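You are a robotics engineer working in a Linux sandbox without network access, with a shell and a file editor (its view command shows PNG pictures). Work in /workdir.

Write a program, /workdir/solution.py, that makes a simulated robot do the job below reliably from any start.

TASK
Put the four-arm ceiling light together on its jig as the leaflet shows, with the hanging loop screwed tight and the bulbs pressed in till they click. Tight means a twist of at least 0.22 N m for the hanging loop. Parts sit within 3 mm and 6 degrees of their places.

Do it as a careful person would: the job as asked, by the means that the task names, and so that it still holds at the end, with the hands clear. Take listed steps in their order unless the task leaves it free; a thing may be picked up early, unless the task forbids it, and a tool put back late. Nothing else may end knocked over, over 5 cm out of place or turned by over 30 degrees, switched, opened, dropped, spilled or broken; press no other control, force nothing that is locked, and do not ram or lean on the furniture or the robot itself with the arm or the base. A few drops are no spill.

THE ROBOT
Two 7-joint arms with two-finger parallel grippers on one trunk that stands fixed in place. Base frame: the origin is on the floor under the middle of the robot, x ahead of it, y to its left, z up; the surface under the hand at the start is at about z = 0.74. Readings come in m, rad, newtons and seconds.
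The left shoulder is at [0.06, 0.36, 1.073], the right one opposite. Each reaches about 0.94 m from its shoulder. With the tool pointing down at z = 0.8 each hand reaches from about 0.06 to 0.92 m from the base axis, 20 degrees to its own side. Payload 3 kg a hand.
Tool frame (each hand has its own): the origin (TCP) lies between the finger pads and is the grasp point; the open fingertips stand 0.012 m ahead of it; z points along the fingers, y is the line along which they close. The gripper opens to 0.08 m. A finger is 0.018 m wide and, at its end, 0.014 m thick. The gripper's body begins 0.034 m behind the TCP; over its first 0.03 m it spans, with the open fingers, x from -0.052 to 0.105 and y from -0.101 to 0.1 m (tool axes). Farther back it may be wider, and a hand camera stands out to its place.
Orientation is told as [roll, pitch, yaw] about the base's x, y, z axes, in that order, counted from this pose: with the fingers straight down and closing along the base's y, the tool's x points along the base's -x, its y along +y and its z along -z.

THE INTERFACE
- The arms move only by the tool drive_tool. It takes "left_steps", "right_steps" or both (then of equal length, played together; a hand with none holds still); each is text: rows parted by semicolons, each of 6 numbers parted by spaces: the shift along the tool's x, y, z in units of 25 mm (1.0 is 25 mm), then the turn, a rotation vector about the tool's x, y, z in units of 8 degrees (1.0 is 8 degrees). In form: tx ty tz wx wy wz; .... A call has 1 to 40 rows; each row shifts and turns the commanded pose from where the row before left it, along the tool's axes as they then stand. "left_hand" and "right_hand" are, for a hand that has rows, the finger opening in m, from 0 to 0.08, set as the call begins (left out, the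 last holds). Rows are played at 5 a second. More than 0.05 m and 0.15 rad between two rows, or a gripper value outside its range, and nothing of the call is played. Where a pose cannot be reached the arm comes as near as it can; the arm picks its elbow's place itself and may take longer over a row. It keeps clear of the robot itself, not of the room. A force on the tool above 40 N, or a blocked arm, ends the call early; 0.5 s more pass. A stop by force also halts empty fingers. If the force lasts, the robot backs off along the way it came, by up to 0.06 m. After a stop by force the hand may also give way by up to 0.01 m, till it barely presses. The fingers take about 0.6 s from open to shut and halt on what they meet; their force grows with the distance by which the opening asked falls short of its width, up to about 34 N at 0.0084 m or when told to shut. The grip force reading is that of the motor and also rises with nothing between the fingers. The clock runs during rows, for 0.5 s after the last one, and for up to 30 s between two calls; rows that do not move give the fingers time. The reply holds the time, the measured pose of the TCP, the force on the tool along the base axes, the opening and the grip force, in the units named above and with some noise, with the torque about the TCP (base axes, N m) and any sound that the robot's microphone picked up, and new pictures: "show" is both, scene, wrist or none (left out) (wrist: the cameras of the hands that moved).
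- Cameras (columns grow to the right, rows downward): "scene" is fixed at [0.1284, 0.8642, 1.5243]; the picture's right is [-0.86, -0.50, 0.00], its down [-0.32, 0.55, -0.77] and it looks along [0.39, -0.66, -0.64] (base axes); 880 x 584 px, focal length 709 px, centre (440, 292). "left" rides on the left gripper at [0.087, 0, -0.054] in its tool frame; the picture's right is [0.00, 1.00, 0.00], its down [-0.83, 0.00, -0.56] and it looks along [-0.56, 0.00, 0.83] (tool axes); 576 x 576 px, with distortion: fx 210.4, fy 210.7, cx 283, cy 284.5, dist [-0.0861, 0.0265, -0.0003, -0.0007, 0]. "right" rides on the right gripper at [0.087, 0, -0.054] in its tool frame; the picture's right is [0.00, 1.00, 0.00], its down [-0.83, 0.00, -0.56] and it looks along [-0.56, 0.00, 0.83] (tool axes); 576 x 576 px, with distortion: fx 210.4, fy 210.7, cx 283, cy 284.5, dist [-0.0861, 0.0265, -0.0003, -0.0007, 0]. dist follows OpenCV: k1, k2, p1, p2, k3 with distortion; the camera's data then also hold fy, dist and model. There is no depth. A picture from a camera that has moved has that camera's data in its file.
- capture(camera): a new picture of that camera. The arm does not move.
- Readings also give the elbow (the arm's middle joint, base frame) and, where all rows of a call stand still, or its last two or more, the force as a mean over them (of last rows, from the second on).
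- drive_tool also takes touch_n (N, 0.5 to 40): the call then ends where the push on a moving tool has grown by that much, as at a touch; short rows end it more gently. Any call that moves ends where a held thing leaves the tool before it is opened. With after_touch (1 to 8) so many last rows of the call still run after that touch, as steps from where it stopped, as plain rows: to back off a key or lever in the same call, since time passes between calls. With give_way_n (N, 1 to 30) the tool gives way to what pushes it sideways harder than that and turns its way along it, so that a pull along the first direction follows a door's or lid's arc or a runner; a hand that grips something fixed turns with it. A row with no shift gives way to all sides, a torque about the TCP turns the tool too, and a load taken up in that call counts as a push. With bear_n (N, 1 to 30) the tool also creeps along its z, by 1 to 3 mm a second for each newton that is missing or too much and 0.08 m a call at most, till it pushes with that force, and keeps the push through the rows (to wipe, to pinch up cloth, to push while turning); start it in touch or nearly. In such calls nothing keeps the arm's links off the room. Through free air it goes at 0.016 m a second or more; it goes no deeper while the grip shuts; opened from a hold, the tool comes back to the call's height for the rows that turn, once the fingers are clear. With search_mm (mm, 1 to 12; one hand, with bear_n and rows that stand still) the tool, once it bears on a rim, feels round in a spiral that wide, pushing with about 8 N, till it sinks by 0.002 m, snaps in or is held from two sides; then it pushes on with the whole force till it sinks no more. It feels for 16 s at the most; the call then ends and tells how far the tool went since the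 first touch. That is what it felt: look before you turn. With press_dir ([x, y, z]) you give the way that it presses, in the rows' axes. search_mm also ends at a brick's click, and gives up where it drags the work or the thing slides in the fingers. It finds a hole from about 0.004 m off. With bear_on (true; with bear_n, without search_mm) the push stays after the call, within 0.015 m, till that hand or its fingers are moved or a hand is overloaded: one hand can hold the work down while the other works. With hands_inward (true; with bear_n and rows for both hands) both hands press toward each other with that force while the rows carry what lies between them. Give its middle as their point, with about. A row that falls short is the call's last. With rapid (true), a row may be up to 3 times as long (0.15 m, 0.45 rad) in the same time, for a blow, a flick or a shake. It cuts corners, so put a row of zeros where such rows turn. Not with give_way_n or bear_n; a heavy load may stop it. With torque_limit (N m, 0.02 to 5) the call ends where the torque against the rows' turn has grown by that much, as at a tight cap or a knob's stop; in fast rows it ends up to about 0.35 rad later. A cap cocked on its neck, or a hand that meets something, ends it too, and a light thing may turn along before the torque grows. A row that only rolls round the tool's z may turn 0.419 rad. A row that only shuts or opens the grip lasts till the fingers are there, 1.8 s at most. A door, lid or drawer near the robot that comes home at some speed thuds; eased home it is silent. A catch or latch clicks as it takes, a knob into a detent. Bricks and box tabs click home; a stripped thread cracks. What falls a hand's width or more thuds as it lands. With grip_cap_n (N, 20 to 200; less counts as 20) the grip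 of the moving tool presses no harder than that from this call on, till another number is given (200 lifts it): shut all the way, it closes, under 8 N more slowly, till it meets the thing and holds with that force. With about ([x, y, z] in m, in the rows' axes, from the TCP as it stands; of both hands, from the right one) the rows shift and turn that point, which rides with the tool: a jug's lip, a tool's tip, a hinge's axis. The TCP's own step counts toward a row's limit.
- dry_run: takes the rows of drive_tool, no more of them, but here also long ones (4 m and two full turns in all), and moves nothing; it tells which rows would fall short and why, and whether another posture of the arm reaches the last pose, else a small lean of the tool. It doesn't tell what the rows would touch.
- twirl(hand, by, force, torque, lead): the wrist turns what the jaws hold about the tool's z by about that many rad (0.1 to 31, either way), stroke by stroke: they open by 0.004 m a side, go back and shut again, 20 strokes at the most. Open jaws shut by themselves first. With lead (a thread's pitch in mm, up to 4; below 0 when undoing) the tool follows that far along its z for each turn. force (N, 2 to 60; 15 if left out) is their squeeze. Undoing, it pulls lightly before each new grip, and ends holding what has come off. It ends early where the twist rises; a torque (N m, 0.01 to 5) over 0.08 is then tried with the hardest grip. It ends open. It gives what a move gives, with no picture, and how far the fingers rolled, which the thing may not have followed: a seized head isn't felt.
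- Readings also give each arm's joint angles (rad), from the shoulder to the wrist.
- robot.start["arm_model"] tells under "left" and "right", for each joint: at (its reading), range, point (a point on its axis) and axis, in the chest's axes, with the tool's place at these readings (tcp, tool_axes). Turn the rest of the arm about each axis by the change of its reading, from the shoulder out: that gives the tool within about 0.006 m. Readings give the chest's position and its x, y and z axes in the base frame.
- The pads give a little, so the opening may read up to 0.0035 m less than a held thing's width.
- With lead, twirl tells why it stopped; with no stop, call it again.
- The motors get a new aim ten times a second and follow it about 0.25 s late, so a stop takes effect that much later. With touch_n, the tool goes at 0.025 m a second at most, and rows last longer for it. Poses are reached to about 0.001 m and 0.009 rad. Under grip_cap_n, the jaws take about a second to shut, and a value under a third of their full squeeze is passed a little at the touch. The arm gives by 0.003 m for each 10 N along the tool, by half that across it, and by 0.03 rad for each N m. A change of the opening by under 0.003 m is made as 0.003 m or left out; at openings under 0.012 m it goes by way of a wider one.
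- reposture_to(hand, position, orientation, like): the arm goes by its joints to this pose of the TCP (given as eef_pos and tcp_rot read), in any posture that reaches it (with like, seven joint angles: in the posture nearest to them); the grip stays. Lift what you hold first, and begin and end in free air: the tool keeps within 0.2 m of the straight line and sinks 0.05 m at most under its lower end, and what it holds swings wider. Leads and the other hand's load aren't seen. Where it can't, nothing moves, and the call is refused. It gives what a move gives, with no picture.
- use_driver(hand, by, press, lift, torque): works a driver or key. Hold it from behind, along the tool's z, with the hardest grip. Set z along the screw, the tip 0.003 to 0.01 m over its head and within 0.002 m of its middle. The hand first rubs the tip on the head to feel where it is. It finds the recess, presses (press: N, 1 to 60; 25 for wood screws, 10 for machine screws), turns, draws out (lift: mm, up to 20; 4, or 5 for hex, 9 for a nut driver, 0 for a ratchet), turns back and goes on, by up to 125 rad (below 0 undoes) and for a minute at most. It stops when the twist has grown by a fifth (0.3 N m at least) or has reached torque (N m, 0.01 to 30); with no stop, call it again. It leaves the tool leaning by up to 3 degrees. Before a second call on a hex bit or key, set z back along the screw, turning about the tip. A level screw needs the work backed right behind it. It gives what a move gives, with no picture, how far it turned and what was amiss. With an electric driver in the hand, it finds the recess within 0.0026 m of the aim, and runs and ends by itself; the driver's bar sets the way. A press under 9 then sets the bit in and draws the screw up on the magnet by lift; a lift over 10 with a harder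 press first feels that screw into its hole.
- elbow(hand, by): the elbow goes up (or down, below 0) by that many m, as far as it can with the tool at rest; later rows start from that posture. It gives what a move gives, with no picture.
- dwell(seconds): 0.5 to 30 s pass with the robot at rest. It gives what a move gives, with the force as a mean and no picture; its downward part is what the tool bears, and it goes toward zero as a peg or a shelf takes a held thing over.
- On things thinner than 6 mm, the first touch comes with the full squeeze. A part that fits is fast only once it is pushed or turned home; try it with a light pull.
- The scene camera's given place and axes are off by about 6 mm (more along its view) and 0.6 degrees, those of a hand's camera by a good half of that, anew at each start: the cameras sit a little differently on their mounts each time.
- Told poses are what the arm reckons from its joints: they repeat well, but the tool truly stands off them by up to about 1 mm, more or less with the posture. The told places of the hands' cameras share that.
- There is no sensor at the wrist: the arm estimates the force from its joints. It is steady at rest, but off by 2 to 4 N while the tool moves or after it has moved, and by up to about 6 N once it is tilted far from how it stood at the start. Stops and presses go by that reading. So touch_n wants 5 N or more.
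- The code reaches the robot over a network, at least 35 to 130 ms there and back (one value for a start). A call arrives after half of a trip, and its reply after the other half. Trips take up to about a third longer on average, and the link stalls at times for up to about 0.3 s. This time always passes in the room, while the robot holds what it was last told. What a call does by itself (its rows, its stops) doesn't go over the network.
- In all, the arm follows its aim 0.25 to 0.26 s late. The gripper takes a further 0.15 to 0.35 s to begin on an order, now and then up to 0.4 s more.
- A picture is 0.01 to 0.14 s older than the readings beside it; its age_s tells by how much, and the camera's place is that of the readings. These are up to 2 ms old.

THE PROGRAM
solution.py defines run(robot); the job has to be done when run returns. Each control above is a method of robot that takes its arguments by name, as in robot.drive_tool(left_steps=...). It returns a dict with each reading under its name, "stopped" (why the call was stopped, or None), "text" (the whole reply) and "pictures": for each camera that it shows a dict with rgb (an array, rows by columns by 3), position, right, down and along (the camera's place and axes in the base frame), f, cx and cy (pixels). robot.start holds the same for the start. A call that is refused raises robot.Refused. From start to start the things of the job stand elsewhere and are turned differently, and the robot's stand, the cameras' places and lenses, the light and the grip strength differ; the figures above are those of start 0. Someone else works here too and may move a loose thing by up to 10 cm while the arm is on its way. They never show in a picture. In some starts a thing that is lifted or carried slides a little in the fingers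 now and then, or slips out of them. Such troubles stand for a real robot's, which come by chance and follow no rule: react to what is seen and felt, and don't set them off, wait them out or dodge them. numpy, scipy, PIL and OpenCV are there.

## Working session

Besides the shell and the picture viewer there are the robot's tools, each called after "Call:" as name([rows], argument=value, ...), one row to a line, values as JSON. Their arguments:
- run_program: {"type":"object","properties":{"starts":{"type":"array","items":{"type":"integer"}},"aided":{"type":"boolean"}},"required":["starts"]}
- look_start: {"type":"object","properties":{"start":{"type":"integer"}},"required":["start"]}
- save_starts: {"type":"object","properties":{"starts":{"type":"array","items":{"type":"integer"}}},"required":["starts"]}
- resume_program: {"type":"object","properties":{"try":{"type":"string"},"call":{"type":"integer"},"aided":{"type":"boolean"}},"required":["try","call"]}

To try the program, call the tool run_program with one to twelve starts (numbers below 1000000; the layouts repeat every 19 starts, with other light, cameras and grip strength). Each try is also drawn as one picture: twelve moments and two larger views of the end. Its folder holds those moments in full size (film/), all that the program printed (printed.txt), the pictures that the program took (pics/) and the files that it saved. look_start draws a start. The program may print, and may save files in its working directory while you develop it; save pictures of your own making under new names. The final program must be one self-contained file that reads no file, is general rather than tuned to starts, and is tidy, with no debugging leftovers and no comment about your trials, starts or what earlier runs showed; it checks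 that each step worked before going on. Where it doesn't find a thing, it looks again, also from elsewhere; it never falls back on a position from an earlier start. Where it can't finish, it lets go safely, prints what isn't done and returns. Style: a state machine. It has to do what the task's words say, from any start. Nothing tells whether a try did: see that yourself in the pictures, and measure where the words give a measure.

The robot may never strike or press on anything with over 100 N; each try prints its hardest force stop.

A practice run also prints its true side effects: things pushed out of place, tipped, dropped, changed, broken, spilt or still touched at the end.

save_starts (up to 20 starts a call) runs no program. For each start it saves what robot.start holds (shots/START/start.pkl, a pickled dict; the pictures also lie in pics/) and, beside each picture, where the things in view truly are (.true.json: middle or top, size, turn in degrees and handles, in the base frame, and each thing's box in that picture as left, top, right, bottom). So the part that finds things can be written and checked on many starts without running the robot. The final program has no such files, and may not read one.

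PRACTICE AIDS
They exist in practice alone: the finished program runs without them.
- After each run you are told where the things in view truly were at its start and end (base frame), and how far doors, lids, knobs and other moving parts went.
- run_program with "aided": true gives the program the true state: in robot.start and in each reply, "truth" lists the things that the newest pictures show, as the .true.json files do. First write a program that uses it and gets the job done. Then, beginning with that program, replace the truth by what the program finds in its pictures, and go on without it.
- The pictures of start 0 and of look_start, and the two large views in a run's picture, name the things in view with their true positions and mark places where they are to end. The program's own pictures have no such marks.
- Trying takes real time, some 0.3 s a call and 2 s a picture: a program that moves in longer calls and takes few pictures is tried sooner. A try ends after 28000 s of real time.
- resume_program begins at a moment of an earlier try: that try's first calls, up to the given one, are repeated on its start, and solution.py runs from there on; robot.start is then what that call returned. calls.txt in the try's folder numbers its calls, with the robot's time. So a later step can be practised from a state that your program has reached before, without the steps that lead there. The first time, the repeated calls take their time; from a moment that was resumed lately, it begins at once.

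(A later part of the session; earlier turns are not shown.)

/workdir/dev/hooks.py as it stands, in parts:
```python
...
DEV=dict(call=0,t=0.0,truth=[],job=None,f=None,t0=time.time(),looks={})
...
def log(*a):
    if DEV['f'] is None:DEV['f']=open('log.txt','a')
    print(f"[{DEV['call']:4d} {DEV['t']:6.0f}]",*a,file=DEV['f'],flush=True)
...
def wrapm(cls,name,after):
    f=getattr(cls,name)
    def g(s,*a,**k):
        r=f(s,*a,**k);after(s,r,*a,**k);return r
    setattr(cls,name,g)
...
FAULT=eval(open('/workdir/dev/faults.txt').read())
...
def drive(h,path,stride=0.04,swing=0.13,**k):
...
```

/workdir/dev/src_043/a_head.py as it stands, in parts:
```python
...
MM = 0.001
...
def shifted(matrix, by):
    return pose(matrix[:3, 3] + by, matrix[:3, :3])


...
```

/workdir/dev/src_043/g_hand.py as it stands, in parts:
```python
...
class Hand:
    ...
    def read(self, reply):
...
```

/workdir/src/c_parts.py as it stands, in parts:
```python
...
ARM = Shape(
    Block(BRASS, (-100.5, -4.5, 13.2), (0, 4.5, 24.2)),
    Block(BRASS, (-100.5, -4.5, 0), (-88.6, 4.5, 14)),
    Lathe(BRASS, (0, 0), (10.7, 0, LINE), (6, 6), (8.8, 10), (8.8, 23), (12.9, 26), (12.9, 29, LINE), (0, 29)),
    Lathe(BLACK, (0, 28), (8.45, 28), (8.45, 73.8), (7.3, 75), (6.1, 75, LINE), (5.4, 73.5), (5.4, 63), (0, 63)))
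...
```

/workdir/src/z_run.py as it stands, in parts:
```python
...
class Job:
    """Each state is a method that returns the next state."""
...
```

```bash
cd /workdir && cat dev/dev.sh dev/build.py && ls dev && cat dev/hook*.py 2>/dev/null | head -220
```

```text
cd /workdir; python dev/build.py src/z_run.py dev/hooks.py && python -c "import solution"
import glob,sys
parts=sorted(glob.glob('/workdir/src/[a-y]_*.py'))
s=''.join(open(f).read() for f in parts)
if len(sys.argv)>1:
    for f in sys.argv[1:]:s+='\n\n'+open(f).read()
else: s+=open('/workdir/src/z_run.py').read()
open('/workdir/solution.py','w').write(s)
print(len(s.splitlines()),'lines')
a.png
acc.py
b.png
both.sh
build.py
c.png
cal1.pkl
cal10.pkl
cal11.pkl
cal12.pkl
cal13.pkl
cal14.pkl
cal15.pkl
cal16.pkl
cal17.pkl
cal18.pkl
cal19.pkl
cal2.pkl
cal3.pkl
cal4.pkl
cal5.pkl
cal6.pkl
cal7.pkl
cal8.pkl
cal9.pkl
cam.py
clutter1.pkl
clutter10.pkl
clutter11.pkl
clutter12.pkl
clutter13.pkl
clutter14.pkl
clutter15.pkl
clutter16.pkl
clutter17.pkl
clutter18.pkl
clutter19.pkl
clutter2.pkl
clutter3.pkl
clutter4.pkl
clutter5.pkl
clutter6.pkl
clutter7.pkl
clutter8.pkl
clutter9.pkl
col.pkl
dev.sh
dims.py
dr.sh
drops.py
e1.py
ed.py
env.py
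faults.txt
found1.pkl
found10.pkl
found11.pkl
found12.pkl
found13.pkl
found14.pkl
found15.pkl
found16.pkl
found17.pkl
found18.pkl
found19.pkl
found2.pkl
found3.pkl
found4.pkl
found5.pkl
found6.pkl
found7.pkl
found8.pkl
found9.pkl
gaps.py
hooks.py
last.py
lg.sh
lib0.py
m0.png
m1.png
m2.png
m3.png
m4.png
mont.py
o1
o2
resume.txt
rl.py
src_025
src_026
src_027
src_029
src_030
src_032
src_034
src_041
src_043
st.py
sum.py
t1.py
t10.py
t11.py
t12.py
t13.py
t14.py
t15.py
t16.py
t17.py
t18.py
t19.py
t2.py
t20.py
t21.py
t22.py
t23.py
t24.py
t25.py
t26.py
t27.py
t28.py
t29.py
t3.py
t30.py
t31.py
t32.py
t33.py
t4.py
t40.py
t41.py
t42.py
t43.py
t44.py
t45.py
t46.py
t5.py
t6.py
t7.py
t8.py
t9.py
truth.txt
u1.py
u2.py
u3.py
u4.py
u5.py
u6.py
u7.py
u8.py
u9.py
v1.py
v2.py
v3.py
v4.py
v5.py
v6.py
v7.py
v8.py
v9.py
ver0.pkl
ver1.pkl
x1.py
x10.py
x11.py
x2.py
x3.py
x4.py
x5.py
x6.py
x7.py
x8.py
x9.py
xlib.py
# ---- dev hooks: logging and checkpoints (not part of the final program)
import pickle,os,time,io,traceback,resource
np.set_printoptions(precision=1,suppress=True,linewidth=220)
DEV=dict(call=0,t=0.0,truth=[],job=None,f=None,t0=time.time(),looks={})
SHAPES=dict(JIG=JIG,RACK=RACK,SLEEVE=SLEEVE,ARM=ARM,COLUMN=COLUMN,LOOP=LOOP,DISH=DISH,TUBE=TUBE,BULB=BULB)
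SN={v:k for k,v in SHAPES.items()}
def log(*a):
    if DEV['f'] is None:DEV['f']=open('log.txt','a')
    print(f"[{DEV['call']:4d} {DEV['t']:6.0f}]",*a,file=DEV['f'],flush=True)
def statics():
    S={('shape',k):v for k,v in SHAPES.items()}
    S.update({('rest',i):r for i,r in enumerate(RESTS)});S.update({('up',SN[k]):r for k,r in UPRIGHT.items()})
    S.update({('tum',SN[k]):r for k,r in TUMBLED.items()})
    S.update({('state',s.name):s for s in State})
    return S
def dump(obj,robot):
    ids={id(v):k for k,v in statics().items()};ids[id(robot)]=('robot',0)
    class P(pickle.Pickler):
        def persistent_id(s,o):
            if isinstance(o,type) and globals().get(o.__name__) is o:return ('class',o.__name__)
            if isinstance(o,dict) and 'pictures' in o:return ('reply',0)
            return ids.get(id(o))
    b=io.BytesIO();P(b,2).dump(obj);return __import__('zlib').compress(b.getvalue(),1)
def load(data,robot):
    S=statics();S['robot',0]=robot;S['reply',0]=robot.start if robot else {}
    class U(pickle.Unpickler):
        def persistent_load(s,k):return globals()[k[1]] if k[0]=='class' else S[tuple(k)]
    return U(io.BytesIO(__import__('zlib').decompress(data))).load()
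class Spy:
    def __init__(s,robot):s._r=robot;s.start=robot.start;s.Refused=robot.Refused
    def __getattr__(s,name):
        def call(**k):
            try:r=getattr(s._r,name)(**k)
            except s.Refused as e:
                log('REFUSED',name,e);raise
            DEV['call']+=1;DEV['t']=r['time']
            if r.get('pictures'):DEV['truth']=r.get('truth',[])
            extra=[l for l in r['text'].split('\n') if l and not l.startswith(('stops so','left_','right_','time','chest','left joints','right joints','picture'))]
            side=k.get('hand') or ('left' if 'left_steps' in k else 'right')
            opts={a:(np.round(b,4).tolist() if not isinstance(b,str) else b) for a,b in k.items() if not a.endswith('_steps')}
            n=len(k.get(side+'_steps','').split(';'))
            with open('moves.txt','a') as f:
                print(f"[{DEV['call']:4d} {DEV['t']:6.1f}]",name[:5],side[0],n,opts,'->',np.array(r[side+'_eef_pos'])*1e3,np.degrees(r[side+'_tcp_rot']),'F',np.array(r.get(side+'_mean force',r[side+'_wrist_force'])),'T',r[side+'_torque'],'w',round(r[side+'_width']*1e3,1),'q',r[side+'_joint angles'],extra or '',file=f)
            if extra and not any('as much as was asked' in e for e in extra):log('   !',[e[:150] for e in extra])
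            return r
        return call
def true_centre(shape,place):
    return apply(place,{ARM:np.array([-.04375,0,.0375]),BULB:Z*.028,COLUMN:Z*.0425,DISH:Z*.007,TUBE:Z*.0205}.get(shape,shape.middle))
def vs_truth(shape,place):
    key={ARM:'arm',BULB:'bulb',COLUMN:'column',DISH:'dish',TUBE:'tube',LOOP:'loop'}.get(shape)
    c=true_centre(shape,place);T=[t for t in DEV['truth'] if key and key in t['name']]
    if not T:return ''
    t=min(T,key=lambda t:np.linalg.norm(t['centre']-c))
    s=f"ERR {(c-t['centre'])*1e3} tilt {math.degrees(angle_between(place[:3,2],Z)):.1f}/{t['tilt']}"
    if shape is ARM:s+=f" dyaw {math.degrees(wrap(heading(place[:3,0])-t['yaw']*DEG)):.1f}"
    return s
def wrapm(cls,name,after):
    f=getattr(cls,name)
    def g(s,*a,**k):
        r=f(s,*a,**k);after(s,r,*a,**k);return r
    setattr(cls,name,g)
def _look(h,v):
    R=v.told[:3,:3]
    with open('looks.pkl','ab') as f:
        pickle.dump(dict(call=DEV['call'],side=h.side,pic=dict(position=v.told[:3,3],right=R[:,0],down=R[:,1],along=R[:,2],f=v.focal[0],fy=v.focal[1],cx=v.centre[0],cy=v.centre[1],dist=v.lens),tool=v.tool,opening=v.opening,mount=h.mount,truth=DEV['truth']),f)
wrapm(Hand,'look',_look)
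_settle=Hand.settle
def settle(h):
    e=(h.tool-h.aim)[:3,3]*1e3;r=np.degrees(turn_vector(h.tool[:3,:3]@h.aim[:3,:3].T))
    log('    settle',e,r)
    _settle(h)
Hand.settle=settle
wrapm(Job,'tighten',lambda j,r:log('  NOTE tight',j.bench.loop_seat.fast,'idle',j.idle_twist))
wrapm(Bench,'support',lambda b,r,t,*a,**k:log('    support',SN[t.shape],t.middle*1e3,None if r is None else round(r,2),vs_truth(t.shape,t.place)))
_measure=measure
def measure(shape,place,views,ways,*a,**k):
    r=_measure(shape,place,views,ways,*a,**k);DEV['last']=(r[1],(r[0]-place)[:3,3]*1e3,np.degrees(turn_vector(r[0][:3,:3]@place[:3,:3].T)))
    return r
def last():return 'sup %.2f moved %s %s'%DEV['last']
wrapm(Job,'measure_hold',lambda j,r,v,*a:log('    hold',r,last(),vs_truth(j.move.thing.shape,v.tool@j.hold)))
wrapm(Job,'measure_seat',lambda j,r,seat,*a:log('    seat',last(),None if r is None else r[:3,3]*1e3))
wrapm(Hand,'lower',lambda h,r,tool,*a,**k:log('    lower gap %.1f'%(r*1e3),'xy',(h.tool-tool)[:2,3]*1e3,'F',h.force,'stop' if h.stopped else ''))
wrapm(Hand,'grip',lambda h,r,o:o==0 and log('    grip w %.1f'%(h.width*1e3)))
wrapm(Job,'follow_route',lambda j,r,h,end,*a,**k:r or log('    ROUTE FAILED',h.side,end[:3,3]*1e3,h.stopped))
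def describe(m):
    if m.thing is None:return 'no move'
    g=m.grip
    if isinstance(g,Drag):return f'{m.hand.side} {SN[m.thing.shape]} {m.thing.middle*1e3} cost {m.cost:.1f} DRAG z {m.tool[2,:3].round(2).tolist()} by {(m.goal-m.thing.place)[:2,3]*1e3}'
    if isinstance(g,Pinch):return f'{m.hand.side} {SN[m.thing.shape]} {m.thing.middle*1e3} cost {m.cost:.1f} PINCH {g.point*1e3} z {m.tool[2,:3].round(2).tolist()} -> ASIDE {m.goal[:3,3]*1e3} {m.goal[2,2]:.2f} {m.taker and m.taker.side}'
    return f"{m.hand.side} {SN[m.thing.shape]} {m.thing.middle*1e3} cost {m.cost:.1f} along {g.point[2]*1e3:.0f} aside {g.aside*1e3:.0f} skew {g.skew/DEG:.0f} pitch {g.pitch/DEG:.0f} open {g.opening*1e3:.0f} yaw {yaw_of(m.tool)/DEG:.0f} -> {'SEAT' if m.seat else 'ASIDE'} {m.goal[:3,3]*1e3}"
def dev_step(job,state,robot):
    DEV['job']=job
    os.makedirs('ck',exist_ok=True)
    if DEV['call']!=DEV.get('ckcall'):
        DEV['ckcall']=DEV['call'];open(f"ck/{DEV['call']}_{DEV['t']:.1f}.ck",'wb').write(dump((job,state,DEV['call']),robot))
    c=time.process_time();log(state.name)
    return c
def _wrap_state(name):
    f=getattr(Job,name)
    def g(job):
        c=dev_step(job,State[name.upper()],DEV['robot']);DEV['state']=name
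        if name=='choose' and (DEV['t']>FAULT.get('until',1e9) or FAULT.get('arms') and job.bench.seats[0].part or FAULT.get('arms') and len(job.bench.open_seats(ARM))<4):return State.DONE
        try:r=f(job)
        except Exception:
            log(traceback.format_exc());raise
        if name=='inspect':log('  INSPECTED')
        if name=='choose' and r is State.APPROACH:log('  MOVE',describe(job.move),'cpu %.1f'%(time.process_time()-c))
        if name in('survey','search') and job.bench:log('  missing',{SN[k]:v for k,v in job.bench.missing().items()},'cal',len(job.calibrated),'cpu %.1f'%(time.process_time()-c))
        if name in('survey',) and job.bench:
            for t in job.bench.things:log('     ',SN[t.shape],t.middle*1e3,'%.2f'%t.score,'tilt %.0f'%math.degrees(angle_between(t.place[:3,2],Z)))
        return r
    setattr(Job,name,g)
for _s in State:
    if _s is not State.DONE:_wrap_state(_s.name.lower())
FAULT=eval(open('/workdir/dev/faults.txt').read())
_drive=Hand.drive
def drive(h,path,stride=0.04,swing=0.13,**k):
    job=DEV['job']
    if job.hold is not None and h is job.move.hand and stride==0.022 and DEV.get('state')=='carry' and DEV.get('rolled') is not job.move:
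        DEV['rolled']=job.move;rng=DEV.setdefault('rng',np.random.default_rng(int(abs(job.bench.jig.place[:2,3].sum())*1e6)+FAULT.get('seed',0)))
        name=SN[job.move.thing.shape];n=DEV.setdefault('drops',collections.Counter())
        poses=stepped([h.aim,*path],stride,swing)
        if rng.random()<FAULT.get(name,0) and n[name]<2 and len(poses)>8:
            n[name]+=1;m=rng.integers(2,min(len(poses)-4,16 if rng.random()<FAULT.get("early",.75) else 999))
            if not _drive(h,poses[1:m],stride=0.023,swing=0.135):return False
            _drive(h,poses[m:m+3],stride=0.023,swing=0.135,opening=h.width+0.02)
            _drive(h,[],rest=2);_drive(h,[],rest=3,opening=0)
            log('PRINT injected drop',name,h.tool[:3,3]*1e3)
            h.stopped='the held thing left the tool';return False
    return _drive(h,path,stride,swing,**k)
Hand.drive=drive
_push=Job.push_for_click
def push(j,hand,seat):
    if FAULT.get('nopress') and j.hold is not None and j.counts[State.PRESS]%2:
        seat.fast=hand.heard_click;log('PRINT injected no press',seat.fast);return
    _push(j,hand,seat);log('    click',seat.fast,hand.force)
Job.push_for_click=push
_ft=find_tumbled
def find_tumbled(views,shape,*a):
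    c=time.process_time();t=_ft(views,shape,*a);log('NOTE tumbled',SN[shape],len(views),t and (t.middle*1e3,round(t.score,2),vs_truth(shape,t.place)),'cpu %.0f'%(time.process_time()-c));return t
_find=find
def find(views,wanted,low,high,known=()):
    r=_find(views,wanted,low,high,known)
    for t in r[1][:4]:log('    hint',SN[t.shape],t.middle*1e3,round(t.score,2))
    for t in r[0] if len(known)>1 else []:log('NOTE found',SN[t.shape],t.middle*1e3,round(t.score,2),vs_truth(t.shape,t.place))
    return r
_print=print
def print(*a,**k):
    if 'file' not in k:log('PRINT',*a)
    _print(*a,**k)
def run(robot):
    cv2.setNumThreads(1);robot=DEV['robot']=Spy(robot);DEV['t']=robot.start['time']
    if robot.start['time']>0:
        import glob
        folder=open('/workdir/dev/resume.txt').read().split()[0]
        f,=glob.glob(f"/workdir/runs/{folder}*/ck/*_{robot.start['time']:.1f}.ck")
        job,state,DEV['call']=load(open(f,'rb').read(),robot)
        robot.start['arm_model']=pickle.load(open('/workdir/shots/0/start.pkl','rb'))['arm_model']
        for k,v in Job(robot).__dict__.items():job.__dict__.setdefault(k,v)
        job.bench.__dict__.setdefault('hints',[]);job.move and job.move.__dict__.setdefault('missed',None)
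        for t in job.bench.things:
            if t.rest in TUMBLED.values():t.place=right_way_up(t.shape,t.place)
        job.run(state)
    else:Job(robot).run()
    log('END real %.0f cpu %.0f mem %d'%(time.time()-DEV['t0'],time.process_time(),resource.getrusage(0).ru_maxrss/1024))
```

```bash
cd /workdir && python - <<'E'
s=open('dev/hooks.py').read()
if "FAULT.get('miss')" not in s:
    s=s.replace("_push=Job.push_for_click\n","""_lu=Job.line_up
def line_up(j):
    tool=_lu(j);m=j.move
    if tool is not None and FAULT.get('miss') and m.thing.shape is ARM:
        n=DEV.setdefault('miss',{}).setdefault(id(m.seat),[len(DEV['miss']),0]);n[1]+=1
        off,times=FAULT['miss'][n[0]%len(FAULT['miss'])]
        if n[1]<=times:
            d=m.goal[:3,:3]@np.array([*off,0])*MM;tool=shifted(tool,d);log('PRINT injected miss',off)
            m.hand.drive([shifted(m.hand.aim,d)],stride=0.004)
    return tool
Job.line_up=line_up
wrapm(Job,'hangs_level',lambda j,r:log('    level',r))
_push=Job.push_for_click
""")
    open('dev/hooks.py','w').write(s)
E
echo "dict(until=900,miss=[((-2.5,0),1),((-4,0),3),((0,3),1),((-1.5,1.5),1)])" > dev/faults.txt; sh dev/dev.sh; cat src/g_hand.py
```

```text
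2800 lines


# ------------------------------------------------------------------- hands

class Chain:
    """The kinematics of one arm, for many postures at once."""

    def __init__(self, model, chest):
        self.rest, self.limits = np.array(model["at"]), np.array(model["range"])
        self.points, self.axes = np.array(model["point"]) + chest, unit(np.array(model["axis"]))
        self.mirror = -np.sign(self.axes[0, 2])
        self.tool = pose(model["tcp"] + chest, Rotation.from_matrix(np.transpose(model["tool_axes"])).as_matrix())

    def forward(self, angles):
        """Tool poses, and the points and axes of the joints."""
        frames = np.tile(np.eye(4), (len(angles), 1, 1))
        points, axes = [], []
        for point, axis, by in zip(self.points, self.axes, (angles - self.rest).T):
            points.append(frames[:, :3, :3] @ point + frames[:, :3, 3])
            axes.append(frames[:, :3, :3] @ axis)
            joint = np.tile(np.eye(4), (len(angles), 1, 1))
            joint[:, :3, :3] = Rotation.from_rotvec(by[:, None] * axis).as_matrix()
            joint[:, :3, 3] = point - joint[:, :3, :3] @ point
            frames = frames @ joint
        return frames @ self.tool, np.stack(points, 1), np.stack(axes, 1)

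    def solve(self, tools):
        """Postures with the elbow up for tool poses, and how far each stays from the joints' limits."""
        tools = np.reshape(tools, (-1, 4, 4))
        wrists = tools[:, :3, 3] - 0.2 * tools[:, :3, 2] - self.points[0]
        angles = np.tile([0.0, 0.4, 0.0, 2.0, 0.0, 0.9, 0.0], (len(tools), 1))
        angles[:, 0] = -self.mirror * np.arctan2(wrists[:, 1], wrists[:, 0])
        angles[:, 6] = angles[:, 0] + self.mirror * np.arctan2(-tools[:, 0, 1], tools[:, 1, 1])
        for _ in range(22):
            reached, points, axes = self.forward(angles)
            turning = Rotation.from_matrix(tools[:, :3, :3] @ reached[:, :3, :3].transpose(0, 2, 1)).as_rotvec()
            error = np.c_[tools[:, :3, 3] - reached[:, :3, 3], 0.3 * turning]
            slopes = np.concatenate([np.cross(axes, reached[:, None, :3, 3] - points), 0.3 * axes], 2)
            slopes[:, 2] = 0
            step = np.linalg.solve(slopes @ slopes.transpose(0, 2, 1) + 2e-4 * np.eye(7), slopes @ error[..., None])
            angles += np.clip(step[..., 0], -0.4, 0.4)
            angles[:, :6] = np.clip(angles[:, :6], *self.limits[:6].T)
        middle = self.limits[6].mean()
        angles[:, 6] = middle + wrap(angles[:, 6] - middle)
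        leeway = np.minimum(angles - self.limits[:, 0], self.limits[:, 1] - angles)
        leeway[:, [3, 5]] = np.minimum(leeway[:, [3, 5]], angles[:, [3, 5]] - [0.5, 0.1])    # straight elbow, wrist
        return angles, np.where(np.linalg.norm(error, axis=1) < MM, leeway.min(1), -1.0)


def between(start, end, share):
    swing = turn_vector(end[:3, :3] @ start[:3, :3].T)
    return pose(start[:3, 3] + share * (end[:3, 3] - start[:3, 3]), turn(share * swing) @ start[:3, :3])


def stepped(path, stride, swing):
    """The poses along a path, no farther apart than stride and swing."""
    poses = [path[0]]
    for start, end in zip(path, path[1:]):
        change = inverse(start) @ end
        count = max(np.linalg.norm(change[:3, 3]) / stride, np.linalg.norm(turn_vector(change[:3, :3])) / swing)
        count = max(1, math.ceil(count - 1e-6))
        poses += [between(start, end, (k + 1) / count) for k in range(count)]
    return poses


def nearest_on(poses, tool):
    """The pose of a path that lies nearest to the tool."""
    fine = stepped(poses, 0.2 * MM, 1.0)
    return min(fine, key=lambda each: np.linalg.norm((each - tool)[:3, 3]))


def rows_of(poses):
    changes = [inverse(start) @ end for start, end in zip(poses, poses[1:])]
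    rows = [np.r_[c[:3, 3] / (25 * MM), turn_vector(c[:3, :3]) / (8 * DEG)] for c in changes]
    return "; ".join(" ".join(f"{value:.5f}" for value in row) for row in rows)


class Hand:
    """One arm with its gripper and camera."""

    def __init__(self, robot, side):
        self.robot, self.side = robot, side
        self.chain = Chain(robot.start["arm_model"][side], np.array(robot.start["chest position"]))
        self.mount = np.eye(4)
        self.heard_click = False
        self.failures = []      # poses at which it tried in vain to take or place something
        self.way_back = []      # its last route, from the end to the start
        self.outward = 1 if side == "left" else -1
        self.parking = self.mirrored(0.30, 0.60, 1.15)
        self.read(robot.start)
        self.aim = self.tool

    def mirrored(self, x, y, z, yaw=0, pitch=0):
        """A pose that is told for the left hand (in degrees), for this hand."""
        return pose([x, y * self.outward, z], tool_rotation(yaw * DEG * self.outward, pitch * DEG))

    @property
    def parked(self):
        return apart(self.tool[:3, 3], self.parking[:3, 3]) < 0.03

    @property
    def twisted(self):
        """Whether the shoulder has swung over, which soon brings its joints to their ends."""
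        return abs(self.angles[2]) > 1.7

    def read(self, reply):
        def reading(name):
            return np.array(reply[f"{self.side}_{name}"], float)

        roll, pitch, yaw = reading("tcp_rot")
        self.tool = pose(reading("eef_pos"), tool_rotation(yaw, pitch, roll))
        self.angles, self.width = reading("joint angles"), float(reading("width"))
        self.force = reading("mean force" if f"{self.side}_mean force" in reply else "wrist_force")
        self.torque = reading("torque")
        self.reply = reply
        self.heard_click = self.heard_click or "heard: snap" in reply["text"]
        self.stopped = reply["stopped"] or ("out of reach" if "hand out of reach" in reply["text"] else "")
        return reply

    def drive(self, path, stride=0.04, swing=0.13, opening=None, rest=0, **options):
        """Moves through the poses, then rests for some rows.  Tells whether it got to the end."""
        poses = stepped([self.aim, *path], stride, swing)
        poses += poses[-1:] * rest
        if opening is not None:
            options[f"{self.side}_hand"] = float(np.clip(opening, 0, 0.08))
        for first in range(0, len(poses) - 1, 40):
            self.read(self.robot.drive_tool(**{f"{self.side}_steps": rows_of(poses[first:first + 41])}, **options))
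            if self.stopped:
                self.aim = nearest_on(poses, self.tool) if "on the row's line" in self.stopped else self.tool
                return False
        self.aim = poses[-1]
        return True

    def rise(self, by, **options):
        return self.drive([shifted(self.aim, Z * by)], stride=0.012, **options)

    def lower(self, tool, touch=7):
        """Goes slowly to a pose, or till it touches something.  Tells how far above the pose it is."""
        near = between(tool, self.aim, min(8 * MM / max(np.linalg.norm((tool - self.aim)[:3, 3]), MM), 1))
        self.drive(stepped([near, tool], 1.6 * MM, 0.13), stride=0.004, rest=1, touch_n=touch)
        return self.tool[2, 3] - tool[2, 3]

    def grip(self, opening):
        self.drive([], rest=1, opening=opening)

    def spin(self, angle, swing, **options):
        """Turns about the tool's own axis."""
        return self.drive([self.aim @ pose(rotation=turn(Z * angle * k / 3)) for k in (1, 2, 3)], swing=swing, **options)

    def straighten(self):
        """Takes up the usual posture, if the arm has left it.  The hand must be in free air."""
        (angles,), (leeway,) = self.chain.solve([self.tool])
        if leeway > 0 and np.abs(angles - self.angles).max() > 0.6:
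            try:
                self.read(self.robot.reposture_to(hand=self.side, position=self.tool[:3, 3].tolist(), like=angles.tolist(),
                                                  orientation=list(self.reply[f"{self.side}_tcp_rot"])))
            except self.robot.Refused:
                return
            self.aim = self.tool

    def settle(self):
        """Corrects the reckoned aim by where the tool has come to rest in free air."""
        self.aim = pose(self.tool[:3, 3], between(self.aim, self.tool, 0.4)[:3, :3])

    def look(self):
        self.drive([], rest=2, show="wrist")
        self.settle()
        return View(self.reply["pictures"][self.side], self.tool, self.width, self.mount)
```

Call:
run_program(starts=[120,121], aided=true)

```text
start 120: the program ran to its end; ended at 964 s after 337 calls; force stops 0; side effects: none; picture: runs/046_start120/film.png
truly, at the start (base frame, m): light arm middle [0.534, 0.514, 0.777], turned -33.0 degrees; glass dish middle [0.587, -0.252, 0.747], turned -112.0 degrees; candle tube middle [0.562, -0.126, 0.76], turned -157.0 degrees; light arm middle [0.46, 0.17, 0.777], turned 79.0 degrees; glass dish middle [0.353, -0.093, 0.747], turned -128.0 degrees; candle tube middle [0.843, -0.136, 0.76], turned 46.0 degrees; light arm middle [0.662, 0.358, 0.777], turned 167.0 degrees; glass dish middle [0.686, -0.067, 0.747], turned 99.0 degrees; candle tube middle [0.706, -0.293, 0.76], turned 115.0 degrees; light arm middle [0.539, 0.622, 0.777], turned -27.0 degrees; glass dish middle [0.925, -0.224, 0.747], turned -165.0 degrees; candle tube middle [0.509, -0.194, 0.76], turned 125.0 degrees; brass column middle [0.748, 0.562, 0.783], turned -47.0 degrees; candle bulb middle [0.652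, 0.085, 0.752], turned 24.0 degrees; candle bulb middle [0.616, -0.026, 0.752], turned 3.0 degrees; candle bulb middle [0.386, 0.106, 0.752], turned 105.0 degrees
truly, at the end (base frame, m): light arm middle [0.599, 0.131, 0.824], turned -134.0 degrees; glass dish middle [0.587, -0.252, 0.747], turned -112.0 degrees; candle tube middle [0.562, -0.126, 0.76], turned -157.0 degrees; light arm middle [0.6, 0.23, 0.812], turned 135.0 degrees; glass dish middle [0.353, -0.093, 0.747], turned -128.0 degrees; candle tube middle [0.843, -0.136, 0.76], turned 46.0 degrees; light arm middle [0.7, 0.13, 0.812], turned -46.0 degrees; glass dish middle [0.686, -0.067, 0.747], turned 99.0 degrees; candle tube middle [0.706, -0.293, 0.76], turned 115.0 degrees; light arm middle [0.7, 0.23, 0.812], turned 45.0 degrees; glass dish middle [0.925, -0.224, 0.747], turned -165.0 degrees; candle tube middle [0.509, -0.194, 0.76], turned 125.0 degrees; brass column middle [0.748, 0.563, 0.783], turned -38.0 degrees; candle bulb middle [0.42, 0.021, 0.752], turned -16.0 degrees; candle bulb middle [0.616, -0.026, 0.752], turned 3.0 degrees; candle bulb middle [0.386, 0.106, 0.752], turned 105.0 degrees

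start 121: the program ran to its end; ended at 928 s after 293 calls; force stops 0; side effects: none; picture: runs/046_start121/film.png
truly, at the start (base frame, m): light arm middle [0.879, 0.335, 0.777], turned -29.0 degrees; glass dish middle [0.601, -0.169, 0.747], turned 112.0 degrees; candle tube middle [0.604, -0.241, 0.76], turned 82.0 degrees; light arm middle [0.664, 0.168, 0.777], turned -30.0 degrees; glass dish middle [0.566, -0.386, 0.747], turned 66.0 degrees; candle tube middle [0.817, -0.349, 0.76], turned 35.0 degrees; light arm middle [0.499, 0.055, 0.777], turned 27.0 degrees; glass dish middle [0.646, 0.057, 0.747], turned 130.0 degrees; candle tube middle [0.726, -0.2, 0.76], turned 8.0 degrees; light arm middle [0.485, 0.242, 0.777], turned 68.0 degrees; glass dish middle [0.4, -0.107, 0.747], turned 125.0 degrees; candle tube middle [0.541, -0.058, 0.76], turned -111.0 degrees; brass column middle [0.701, 0.431, 0.783], turned -99.0 degrees; candle bulb middle [0.38, -0.275, 0.752], turned -62.0 degrees; candle bulb middle [0.901, -0.431, 0.752], turned 13.0 degrees; candle bulb middle [0.641, -0.5, 0.752], turned -2.0 degrees
truly, at the end (base frame, m): light arm middle [0.6, -0.07, 0.812], turned -135.0 degrees; glass dish middle [0.601, -0.169, 0.747], turned 112.0 degrees; candle tube middle [0.604, -0.241, 0.76], turned 82.0 degrees; light arm middle [0.6, 0.03, 0.812], turned 135.0 degrees; glass dish middle [0.566, -0.386, 0.747], turned 66.0 degrees; candle tube middle [0.817, -0.349, 0.76], turned 35.0 degrees; light arm middle [0.678, 0.302, 0.75], turned -66.0 degrees; glass dish middle [0.672, 0.107, 0.747], turned 133.0 degrees; candle tube middle [0.726, -0.2, 0.76], turned 8.0 degrees; light arm middle [0.7, -0.07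, 0.812], turned -45.0 degrees; glass dish middle [0.4, -0.107, 0.747], turned 125.0 degrees; candle tube middle [0.481, -0.201, 0.76], turned 129.0 degrees; brass column middle [0.701, 0.431, 0.783], turned -99.0 degrees; candle bulb middle [0.38, -0.275, 0.752], turned -62.0 degrees; candle bulb middle [0.901, -0.431, 0.752], turned 13.0 degrees; candle bulb middle [0.641, -0.5, 0.752], turned -2.0 degrees
The arm slipped out of the fingers.
```

```bash
cd /workdir && grep -v -E "settle|^\[.*\]     seat|  hint|^\[[^]]*\]      " runs/046_start120/log.txt | cut -c1-190 | head -330 | grep -n -E "PRINT|level|MOVE|SEARCH|SURVEY|support ARM|SET_DOWN|RELEASE|missing|NOTE|!" | head -120
```

```text
1:[   0      0] SURVEY
2:[  41    166]   missing {} cal 2 cpu 26.6
4:[  41    166]   MOVE left LOOP [612.2 267.6 748.1] cost 10.0 DRAG z [0.0, 0.0, -1.0] by [ 0. 60.] cpu 4.3
9:[  52    233] SEARCH
10:[  58    253]     support ARM [460.1 169.4 777.5] 0.64 ERR [ 0.1 -0.6  0.5] tilt 0.0/0 dyaw -0.0
11:[  58    253]     support ARM [661.6 358.  777.5] 0.62 ERR [-0.5  0.   0.5] tilt 0.0/0 dyaw 0.2
12:[  58    253] NOTE found LOOP [588.6 312.3 748.7] 0.59 
13:[  58    253]   missing {} cal 2 cpu 2.5
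15:[  58    253]   MOVE left BULB [652.8  84.4 750.8] cost 2.6 along 29 aside 0 skew 0 pitch 20 open 39 yaw -51 -> ASIDE [420.   49.1 753.7] cpu 1.2
22:[  66    284] SET_DOWN
26:[  72    293]   MOVE left ARM [460.1 169.4 777.5] cost 0.5 along 66 aside 0 skew 0 pitch -20 open 31 yaw -165 -> SEAT [569.1 262.4 775. ] cpu 1.2
28:[  75    306]     support ARM [459.8 168.6 777.5] 0.75 ERR [-0.2 -1.3  0.5] tilt 0.0/0 dyaw 0.5
39:[  84    328] PRINT injected miss (-2.5, 0)
48:[  95    343]     level True
49:[  95    343] RELEASE
50:[  98    347]     support ARM [601.  229.1 812.5] 0.76 ERR [ 1.  -0.8  0.5] tilt 0.2/0 dyaw -0.4
52:[  98    347]   MOVE left ARM [534.  515.2 777.5] cost 0.5 along 66 aside 0 skew 0 pitch 20 open 31 yaw -15 -> SEAT [569.2  99.8 775. ] cpu 0.4
54:[ 100    357]     support ARM [534.6 515.5 777.5] 0.71 ERR [0.6 1.5 0.5] tilt 0.0/0 dyaw -0.5
64:[ 110    383] PRINT injected miss (-4, 0)
68:[ 114    388]     level True
69:[ 114    388] RELEASE
70:[ 117    392]     support ARM [601.8 128.  812.6] 0.57 ERR [ -0.3  -4.  -11.4] tilt 1.5/14 dyaw -1.3
72:[ 117    392]   MOVE left ARM [661.6 358.  777.5] cost 0.5 along 66 aside 0 skew 0 pitch 0 open 31 yaw -165 -> SEAT [731.8  99.9 775. ] cpu 0.6
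74:[ 119    403]     support ARM [661.9 356.1 777.5] 0.63 ERR [-0.1 -1.9  0.5] tilt 0.0/0 dyaw -0.1
85:[ 129    436] PRINT injected miss (0, 3)
88:[ 132    440]     level False
97:[ 142    456]     level True
98:[ 142    456] RELEASE
99:[ 145    460]     support ARM [700.2 130.5 813.2] 0.8 ERR [0.3 0.5 1.2] tilt 0.0/0 dyaw 0.7
101:[ 145    460]   MOVE left ARM [538.5 623.4 777.5] cost 0.5 along 66 aside 0 skew 0 pitch 0 open 31 yaw -90 -> SEAT [731.7 262.6 775. ] cpu 0.4
103:[ 148    473]     support ARM [540.3 621.3 777.5] 0.7 ERR [ 1.3 -0.7  0.5] tilt 0.0/0 dyaw 0.2
113:[ 158    501] PRINT injected miss (-1.5, 1.5)
116:[ 161    505]     level True
117:[ 161    505] RELEASE
118:[ 164    508]     support ARM [700.9 232.  812.4] 0.81 ERR [0.9 2.  0.4] tilt 0.0/0 dyaw -0.2
120:[ 164    508]   MOVE left COLUMN [747.9 563.8 782.5] cost 0.4 along 79 aside 0 skew 0 pitch 0 open 38 yaw -150 -> SEAT [650.5 181.2 799. ] cpu 0.4
147:[ 194    588] SET_DOWN
151:[ 200    597] SEARCH
152:[ 206    618]     support ARM [600.9 229.7 812.5] 0.59 ERR [ 0.8 -0.2  0.5] tilt 0.2/0 dyaw -0.5
153:[ 206    618]     support ARM [601.9 124.9 812.6] 0.39 ERR [  0.8  -7.2 -11.4] tilt 1.5/13 dyaw -5.2
154:[ 206    618]     support ARM [700.4 129.6 813.2] 0.65 ERR [ 0.4 -0.4  1.2] tilt 0.0/0 dyaw 0.7
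155:[ 206    618]     support ARM [699.8 230.4 812.4] 0.62 ERR [-0.2  0.4  0.4] tilt 0.0/0 dyaw 0.8
157:[ 206    618]   missing {} cal 2 cpu 1.8
159:[ 206    618]   MOVE left COLUMN [748.4 562.7 782.5] cost 0.4 along 79 aside 0 skew 0 pitch 0 open 38 yaw -120 -> SEAT [650.5 181.2 799. ] cpu 0.4
186:[ 237    702] SET_DOWN
190:[ 243    710] SEARCH
191:[ 249    731]     support ARM [601.2 229.9 812.5] 0.58 ERR [ 1.2 -0.   0.5] tilt 0.2/0 dyaw -0.7
192:[ 249    731]     support ARM [601.1 124.2 812.6] 0.39 ERR [  1.1  -6.9 -11.4] tilt 1.5/13 dyaw -6.4
193:[ 249    731]     support ARM [700.6 129.9 813.2] 0.63 ERR [ 0.6 -0.1  1.2] tilt 0.0/0 dyaw 0.9
194:[ 249    731]     support ARM [699.9 230.5 812.4] 0.63 ERR [-0.1  0.5  0.4] tilt 0.0/0 dyaw 0.9
196:[ 249    731]   missing {} cal 2 cpu 1.9
198:[ 249    731]   MOVE left COLUMN [749.5 563.6 782.5] cost 0.4 along 79 aside 0 skew 0 pitch 0 open 38 yaw -90 -> SEAT [650.5 181.2 799. ] cpu 0.3
225:[ 279    814] SET_DOWN
229:[ 285    822] SEARCH
230:[ 291    844]     support ARM [601.  230.2 812.5] 0.58 ERR [1.  0.3 0.5] tilt 0.2/0 dyaw -0.1
231:[ 291    844]     support ARM [600.  123.2 812.6] 0.41 ERR [ -0.   -7.8 -11.4] tilt 1.5/13 dyaw -6.6
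232:[ 291    844]     support ARM [700.4 129.8 813.2] 0.64 ERR [ 0.4 -0.2  1.2] tilt 0.0/0 dyaw 0.9
233:[ 291    844]     support ARM [699.8 230.6 812.4] 0.64 ERR [-0.1  0.6  0.4] tilt 0.0/0 dyaw 0.7
235:[ 291    844]   missing {} cal 2 cpu 1.8
237:[ 291    844]   MOVE left COLUMN [750.  563.5 782.5] cost 0.4 along 79 aside 0 skew 0 pitch 0 open 38 yaw -60 -> SEAT [650.5 181.2 799. ] cpu 0.4
264:[ 324    932] SET_DOWN
268:[ 330    941] SEARCH
269:[ 337    964]     support ARM [601.5 230.2 812.5] 0.62 ERR [1.4 0.2 0.5] tilt 0.2/0 dyaw 0.3
270:[ 337    964]     support ARM [599.1 122.8 812.6] 0.4 ERR [  0.1  -8.2 -11.4] tilt 1.5/13 dyaw -5.9
271:[ 337    964]     support ARM [700.4 129.9 813.2] 0.67 ERR [ 0.4 -0.1  1.2] tilt 0.0/0 dyaw 0.7
272:[ 337    964]     support ARM [699.7 230.3 812.4] 0.62 ERR [-0.3  0.4  0.4] tilt 0.0/0 dyaw 1.0
274:[ 337    964]   missing {} cal 2 cpu 2.2
```

```bash
cd /workdir && cat src/j_bench.py
```

```text
# --------------------------------------------------------------- the bench

NAMES = {ARM: "arm", COLUMN: "column", LOOP: "hanging loop", DISH: "dish", TUBE: "candle tube", BULB: "bulb"}
ORDER = list(NAMES)
WANTED = {JIG: 1, RACK: 1, SLEEVE: 1, ARM: 4, COLUMN: 1, LOOP: 1, DISH: 4, TUBE: 4, BULB: 4}
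EASY = 3.0      # a move of this cost is made without looking for a better way
SHOWN = 0.33    # the share of its outline by which a thing is seen to be where it was
HARD = 6.0      # over this cost, neighbours are moved to make room
PERCHES = np.array([level(angle) * 8 * MM for angle in QUARTERS])    # where a loop may hang aslant on the rod


def plainly_shown(shape):
    """The share of its outline that leaves no doubt in a close view.  Much of an arm looks right with its hook out."""
    return 0.48 if shape is ARM else SHOWN


class Seat:
    """The place of one part on the light.  It rests on the part of another seat, or on the jig."""

    def __init__(self, jig, shape, offset, under=None):
        self.jig, self.shape, self.offset, self.under = jig, shape, offset, under
        self.part = None
        self.fast = False   # whether its bulb has clicked, or its loop is tight

    @property
    def place(self):
        return self.jig.place @ self.offset

    def turned_like(self, place, other):
        """A place of this seat with the heading of another pose, where the seat leaves that free."""
        return place if self.shape is ARM else pose(place[:3, 3], turn(Z * heading(other[:3, 0])))


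class Bench:
    """All that is known of the bench: fixtures, loose parts and the light so far."""

    def __init__(self, jig):
        self.jig, self.things = jig, [jig]
        self.clutter = self.bare = None
        self.hints = []             # matches for missing parts that want a closer look
        self.open_to_the_end = []   # parts that the light will not shut in
        arms = [Seat(self.jig, ARM, pose(level(a) * SOCKET_RADIUS + Z * POST_TOP, turn(Z * a))) for a in QUARTERS]
        column = Seat(self.jig, COLUMN, pose(Z * HUB_TOP))
        self.loop_seat = Seat(self.jig, LOOP, pose(Z * (HUB_TOP + COLUMN_TOP + THREAD)), column)
        self.seats = [*arms, column, self.loop_seat]
        for shape, height in ((DISH, CUP_TOP), (TUBE, DISH_FLOOR), (BULB, BULB_FOOT)):
            self.seats += [Seat(self.jig, shape, arm.offset @ pose(Z * height), arm) for arm in arms]

    def loose(self, *shapes):
        fitted = [seat.part for seat in self.seats]
        return [thing for thing in self.things if thing.shape in (shapes or ORDER) and thing not in fitted]

    def open_seats(self, *shapes):
        return [seat for seat in self.seats if seat.part is None and seat.shape in (shapes or ORDER)]

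    def unclicked(self):
        return [seat for seat in self.seats if seat.shape is BULB and seat.part and not seat.fast]

    def missing(self):
        counts = {shape: count - sum(thing.shape is shape for thing in self.things) for shape, count in WANTED.items()}
        return {shape: count for shape, count in counts.items() if count > 0}

    def missing_parts(self):
        return [shape for shape in self.missing() if shape in ORDER]

    def forget(self, thing):
        self.things.remove(thing)
        for seat in self.seats:
            seat.part = None if seat.part is thing else seat.part

    def support(self, thing, views, ways):
        """Fits a thing to the views, which moves it only if they show it.  None if it is out of their sight."""
        others = around([other for other in self.things if other is not thing], thing.middle)
        in_sight = Outline(thing.shape, thing.place, views, others).levers
        if len(in_sight) < 25:
            return None
        place, support = measure(thing.shape, thing.place, views, ways, others)
        if support > SHOWN:
            thing.place = place
        return support

    def recheck(self, views, things):
        """Forgets those of the things that are no longer where the views should show them, and returns them."""
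        gone = []
        for thing in things:
            near = best_views(views, thing.middle, 3)
            support = self.support(thing, near, thing.rest.ways(thing.place, 2 * MM))
            if support is not None and support < SHOWN:
                gone.append(thing)
        for thing in gone:
            self.forget(thing)
        return gone

    def sits(self, thing, seat, place, views, least=SHOWN):
        """Whether the views show a part at its place on a seat.  If so, the seat is taken."""
        ways = shifts(X * 0.6 * MM, Y * 0.6 * MM, Z * 2 * MM) + turns(place[:3, 3], X * DEG, Y * DEG)
        ways += turns(place[:3, 3], Z * (8 if thing.shape is LOOP else 0.5) * DEG)
        thing.rest, thing.place = UPRIGHT[thing.shape], place
        support = self.support(thing, views, ways)
        if support is None or support < least or np.linalg.norm((thing.place - place)[:3, 3]) > 3 * MM:
            return False
        seat.part = thing
        return True

    def update(self, views, low, high):
        """Brings what is known between two corners of the bench up to date.

        A fitted part that is not seen keeps its seat unless it turns up elsewhere."""
        fitted = {seat: seat.part for seat in self.seats if seat.part}
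        self.recheck(views, [thing for thing in self.things[1:] if within(thing.middle, low, high)])
        found, hints = find(views, self.missing(), low, high, self.things)
        self.things += found
        for shape in self.missing_parts():
            perches = apply(self.loop_seat.place, LOOP.middle + PERCHES) if shape is LOOP else []
            while shape in self.missing() and (thing := find_tumbled(views, shape, low, high, self.things, perches)):
                if not thing.sure:
                    hints.append(thing)
                    break
                self.things.append(thing)
        for thing in self.loose():
            if within(thing.middle, low, high):
                self.adopt(thing, views)
        for seat, part in fitted.items():
            if seat.part is None and seat.shape in self.missing():
                seat.part = part
                self.things.append(part)
        self.hints = sorted(hints + self.hints, key=lambda hint: -hint.score)

    def next_hint(self, searched):
        """Where the likeliest match for a missing part lies that has not been searched yet, or None."""
        spots = [hint.middle for hint in self.hints if hint.shape in self.missing_parts()]
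        return next((spot for spot in spots if all(apart(spot, other) > 0.06 for other in searched)), None)

    def trust_hints(self):
        """Takes the best matches for the missing parts, since no look has given better ones."""
        for hint in self.hints:
            if hint.shape in self.missing_parts() and not any(hint.overlaps(other, 0.3) for other in self.things):
                self.things.append(hint)

    def adopt(self, thing, views):
        """Takes a loose part off the map of clutter, and gives it the seat that it sits on, if any."""
        if self.clutter is not None:
            footprint = np.zeros(self.clutter.shape, np.uint8)
            footprint.reshape(-1)[cells_of(apply(thing.place, thing.shape.points))] = 1
            self.clutter = np.where(cv2.dilate(footprint, disc(6)) > 0, 0, self.clutter)
        for seat in self.open_seats(thing.shape):
            rest, place = thing.rest, thing.place
            if stands(place) and np.linalg.norm((place - seat.place)[:3, 3]) < 0.012:
                if not self.sits(thing, seat, seat.turned_like(seat.place, place), best_views(views, thing.middle, 3)):
                    thing.rest, thing.place = rest, place

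    def terrain(self, *without):
        return Terrain(self.clutter, [thing for thing in self.things if thing not in without])

    def terrain_in_turn(self, thing, *without):
        """The terrain round a part once the light has grown up to its step."""
        steps = ORDER[:ORDER.index(thing.shape) + (WANTED[thing.shape] > 1)]
        grown = self.open_seats(*steps) if steps else []
        return Terrain(self.clutter, [t for t in self.things if t is not thing and t not in without] + grown)

    def aside(self, hands, thing, away_from=None):
        bare = self.bare
        if away_from is not None:
            row, column = np.unravel_index(cells_of(away_from.middle), bare.shape)
            bare = cv2.circle(np.uint8(bare), (int(column), int(row)), round(0.15 / CELL), 0, -1) > 0
        return plan_aside(hands, thing, self.open_seats(thing.shape), self.terrain(thing), self.terrain_in_turn(thing), bare)

    def freeing_move(self, hands, thing, cost):
        """A move that sets aside a neighbour which makes a part hard or impossible to take, or None."""
        near = sorted((other for other in self.loose() if other is not thing and other.set_aside < 2),
                      key=lambda other: np.linalg.norm(other.middle - thing.middle))
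        near = [other for other in near if np.linalg.norm(other.middle - thing.middle) < 0.19]
        for gone in [[other] for other in near] + [near] * (len(near) > 1):
            freed = cheapest(takes(hands, thing, self.terrain(thing, *gone))).cost
            if freed + EASY < cost:
                move = cheapest(self.aside(hands, other, thing) for other in gone)
                if freed + move.cost + 1 < cost:
                    return move
        return None

    def aside_or_freeing(self, hands, thing):
        move = self.aside(hands, thing)
        if move.cost <= HARD:
            return move
        move = cheapest([move, plan_dragging(hands, thing, self.terrain(thing), self.bare)])
        return self.freeing_move(hands, thing, move.cost) or move

    def clearing_move(self, hands):
        """A move that takes a part out of the way before the light shuts it in, or None."""
        for thing in self.loose():
            if apart(thing.middle, self.jig.middle) > 0.3 or thing in self.open_to_the_end:
                continue
            gone = self.loose(*ORDER[:ORDER.index(thing.shape)]) if thing.shape is not ARM else []
            later = cheapest(takes(hands, thing, self.terrain_in_turn(thing, *gone))).cost
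            if later > EASY:
                in_turn = thing.shape is self.open_seats()[0].shape
                move = self.fitting_move(hands, [thing]) if in_turn else self.aside_or_freeing(hands, thing)
                if move.cost < later + 2 * (later > HARD):
                    return move
            self.open_to_the_end.append(thing)
        return None

    def fitting_move(self, hands, parts):
        """The best move that fits one of the parts to the light, or helps to."""
        direct = Move()
        for thing in parts:
            direct = cheapest([direct, plan_fitting(hands, thing, self.open_seats(thing.shape), self.terrain(thing))])
            if direct.cost < EASY / 2:
                break
        if direct.cost < EASY:
            return direct
        relay = cheapest(self.helping_move(hands, thing) for thing in parts if thing.set_aside < 4)
        return direct if direct.cost < relay.cost + 2 else relay

    def helping_move(self, hands, thing):
        if thing.shape is DISH and flipped(thing.place):
            move = plan_turning_over(hands, thing, self.terrain(thing), self.bare)
            if move.thing:
                return move
        return self.aside_or_freeing(hands, thing)
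```

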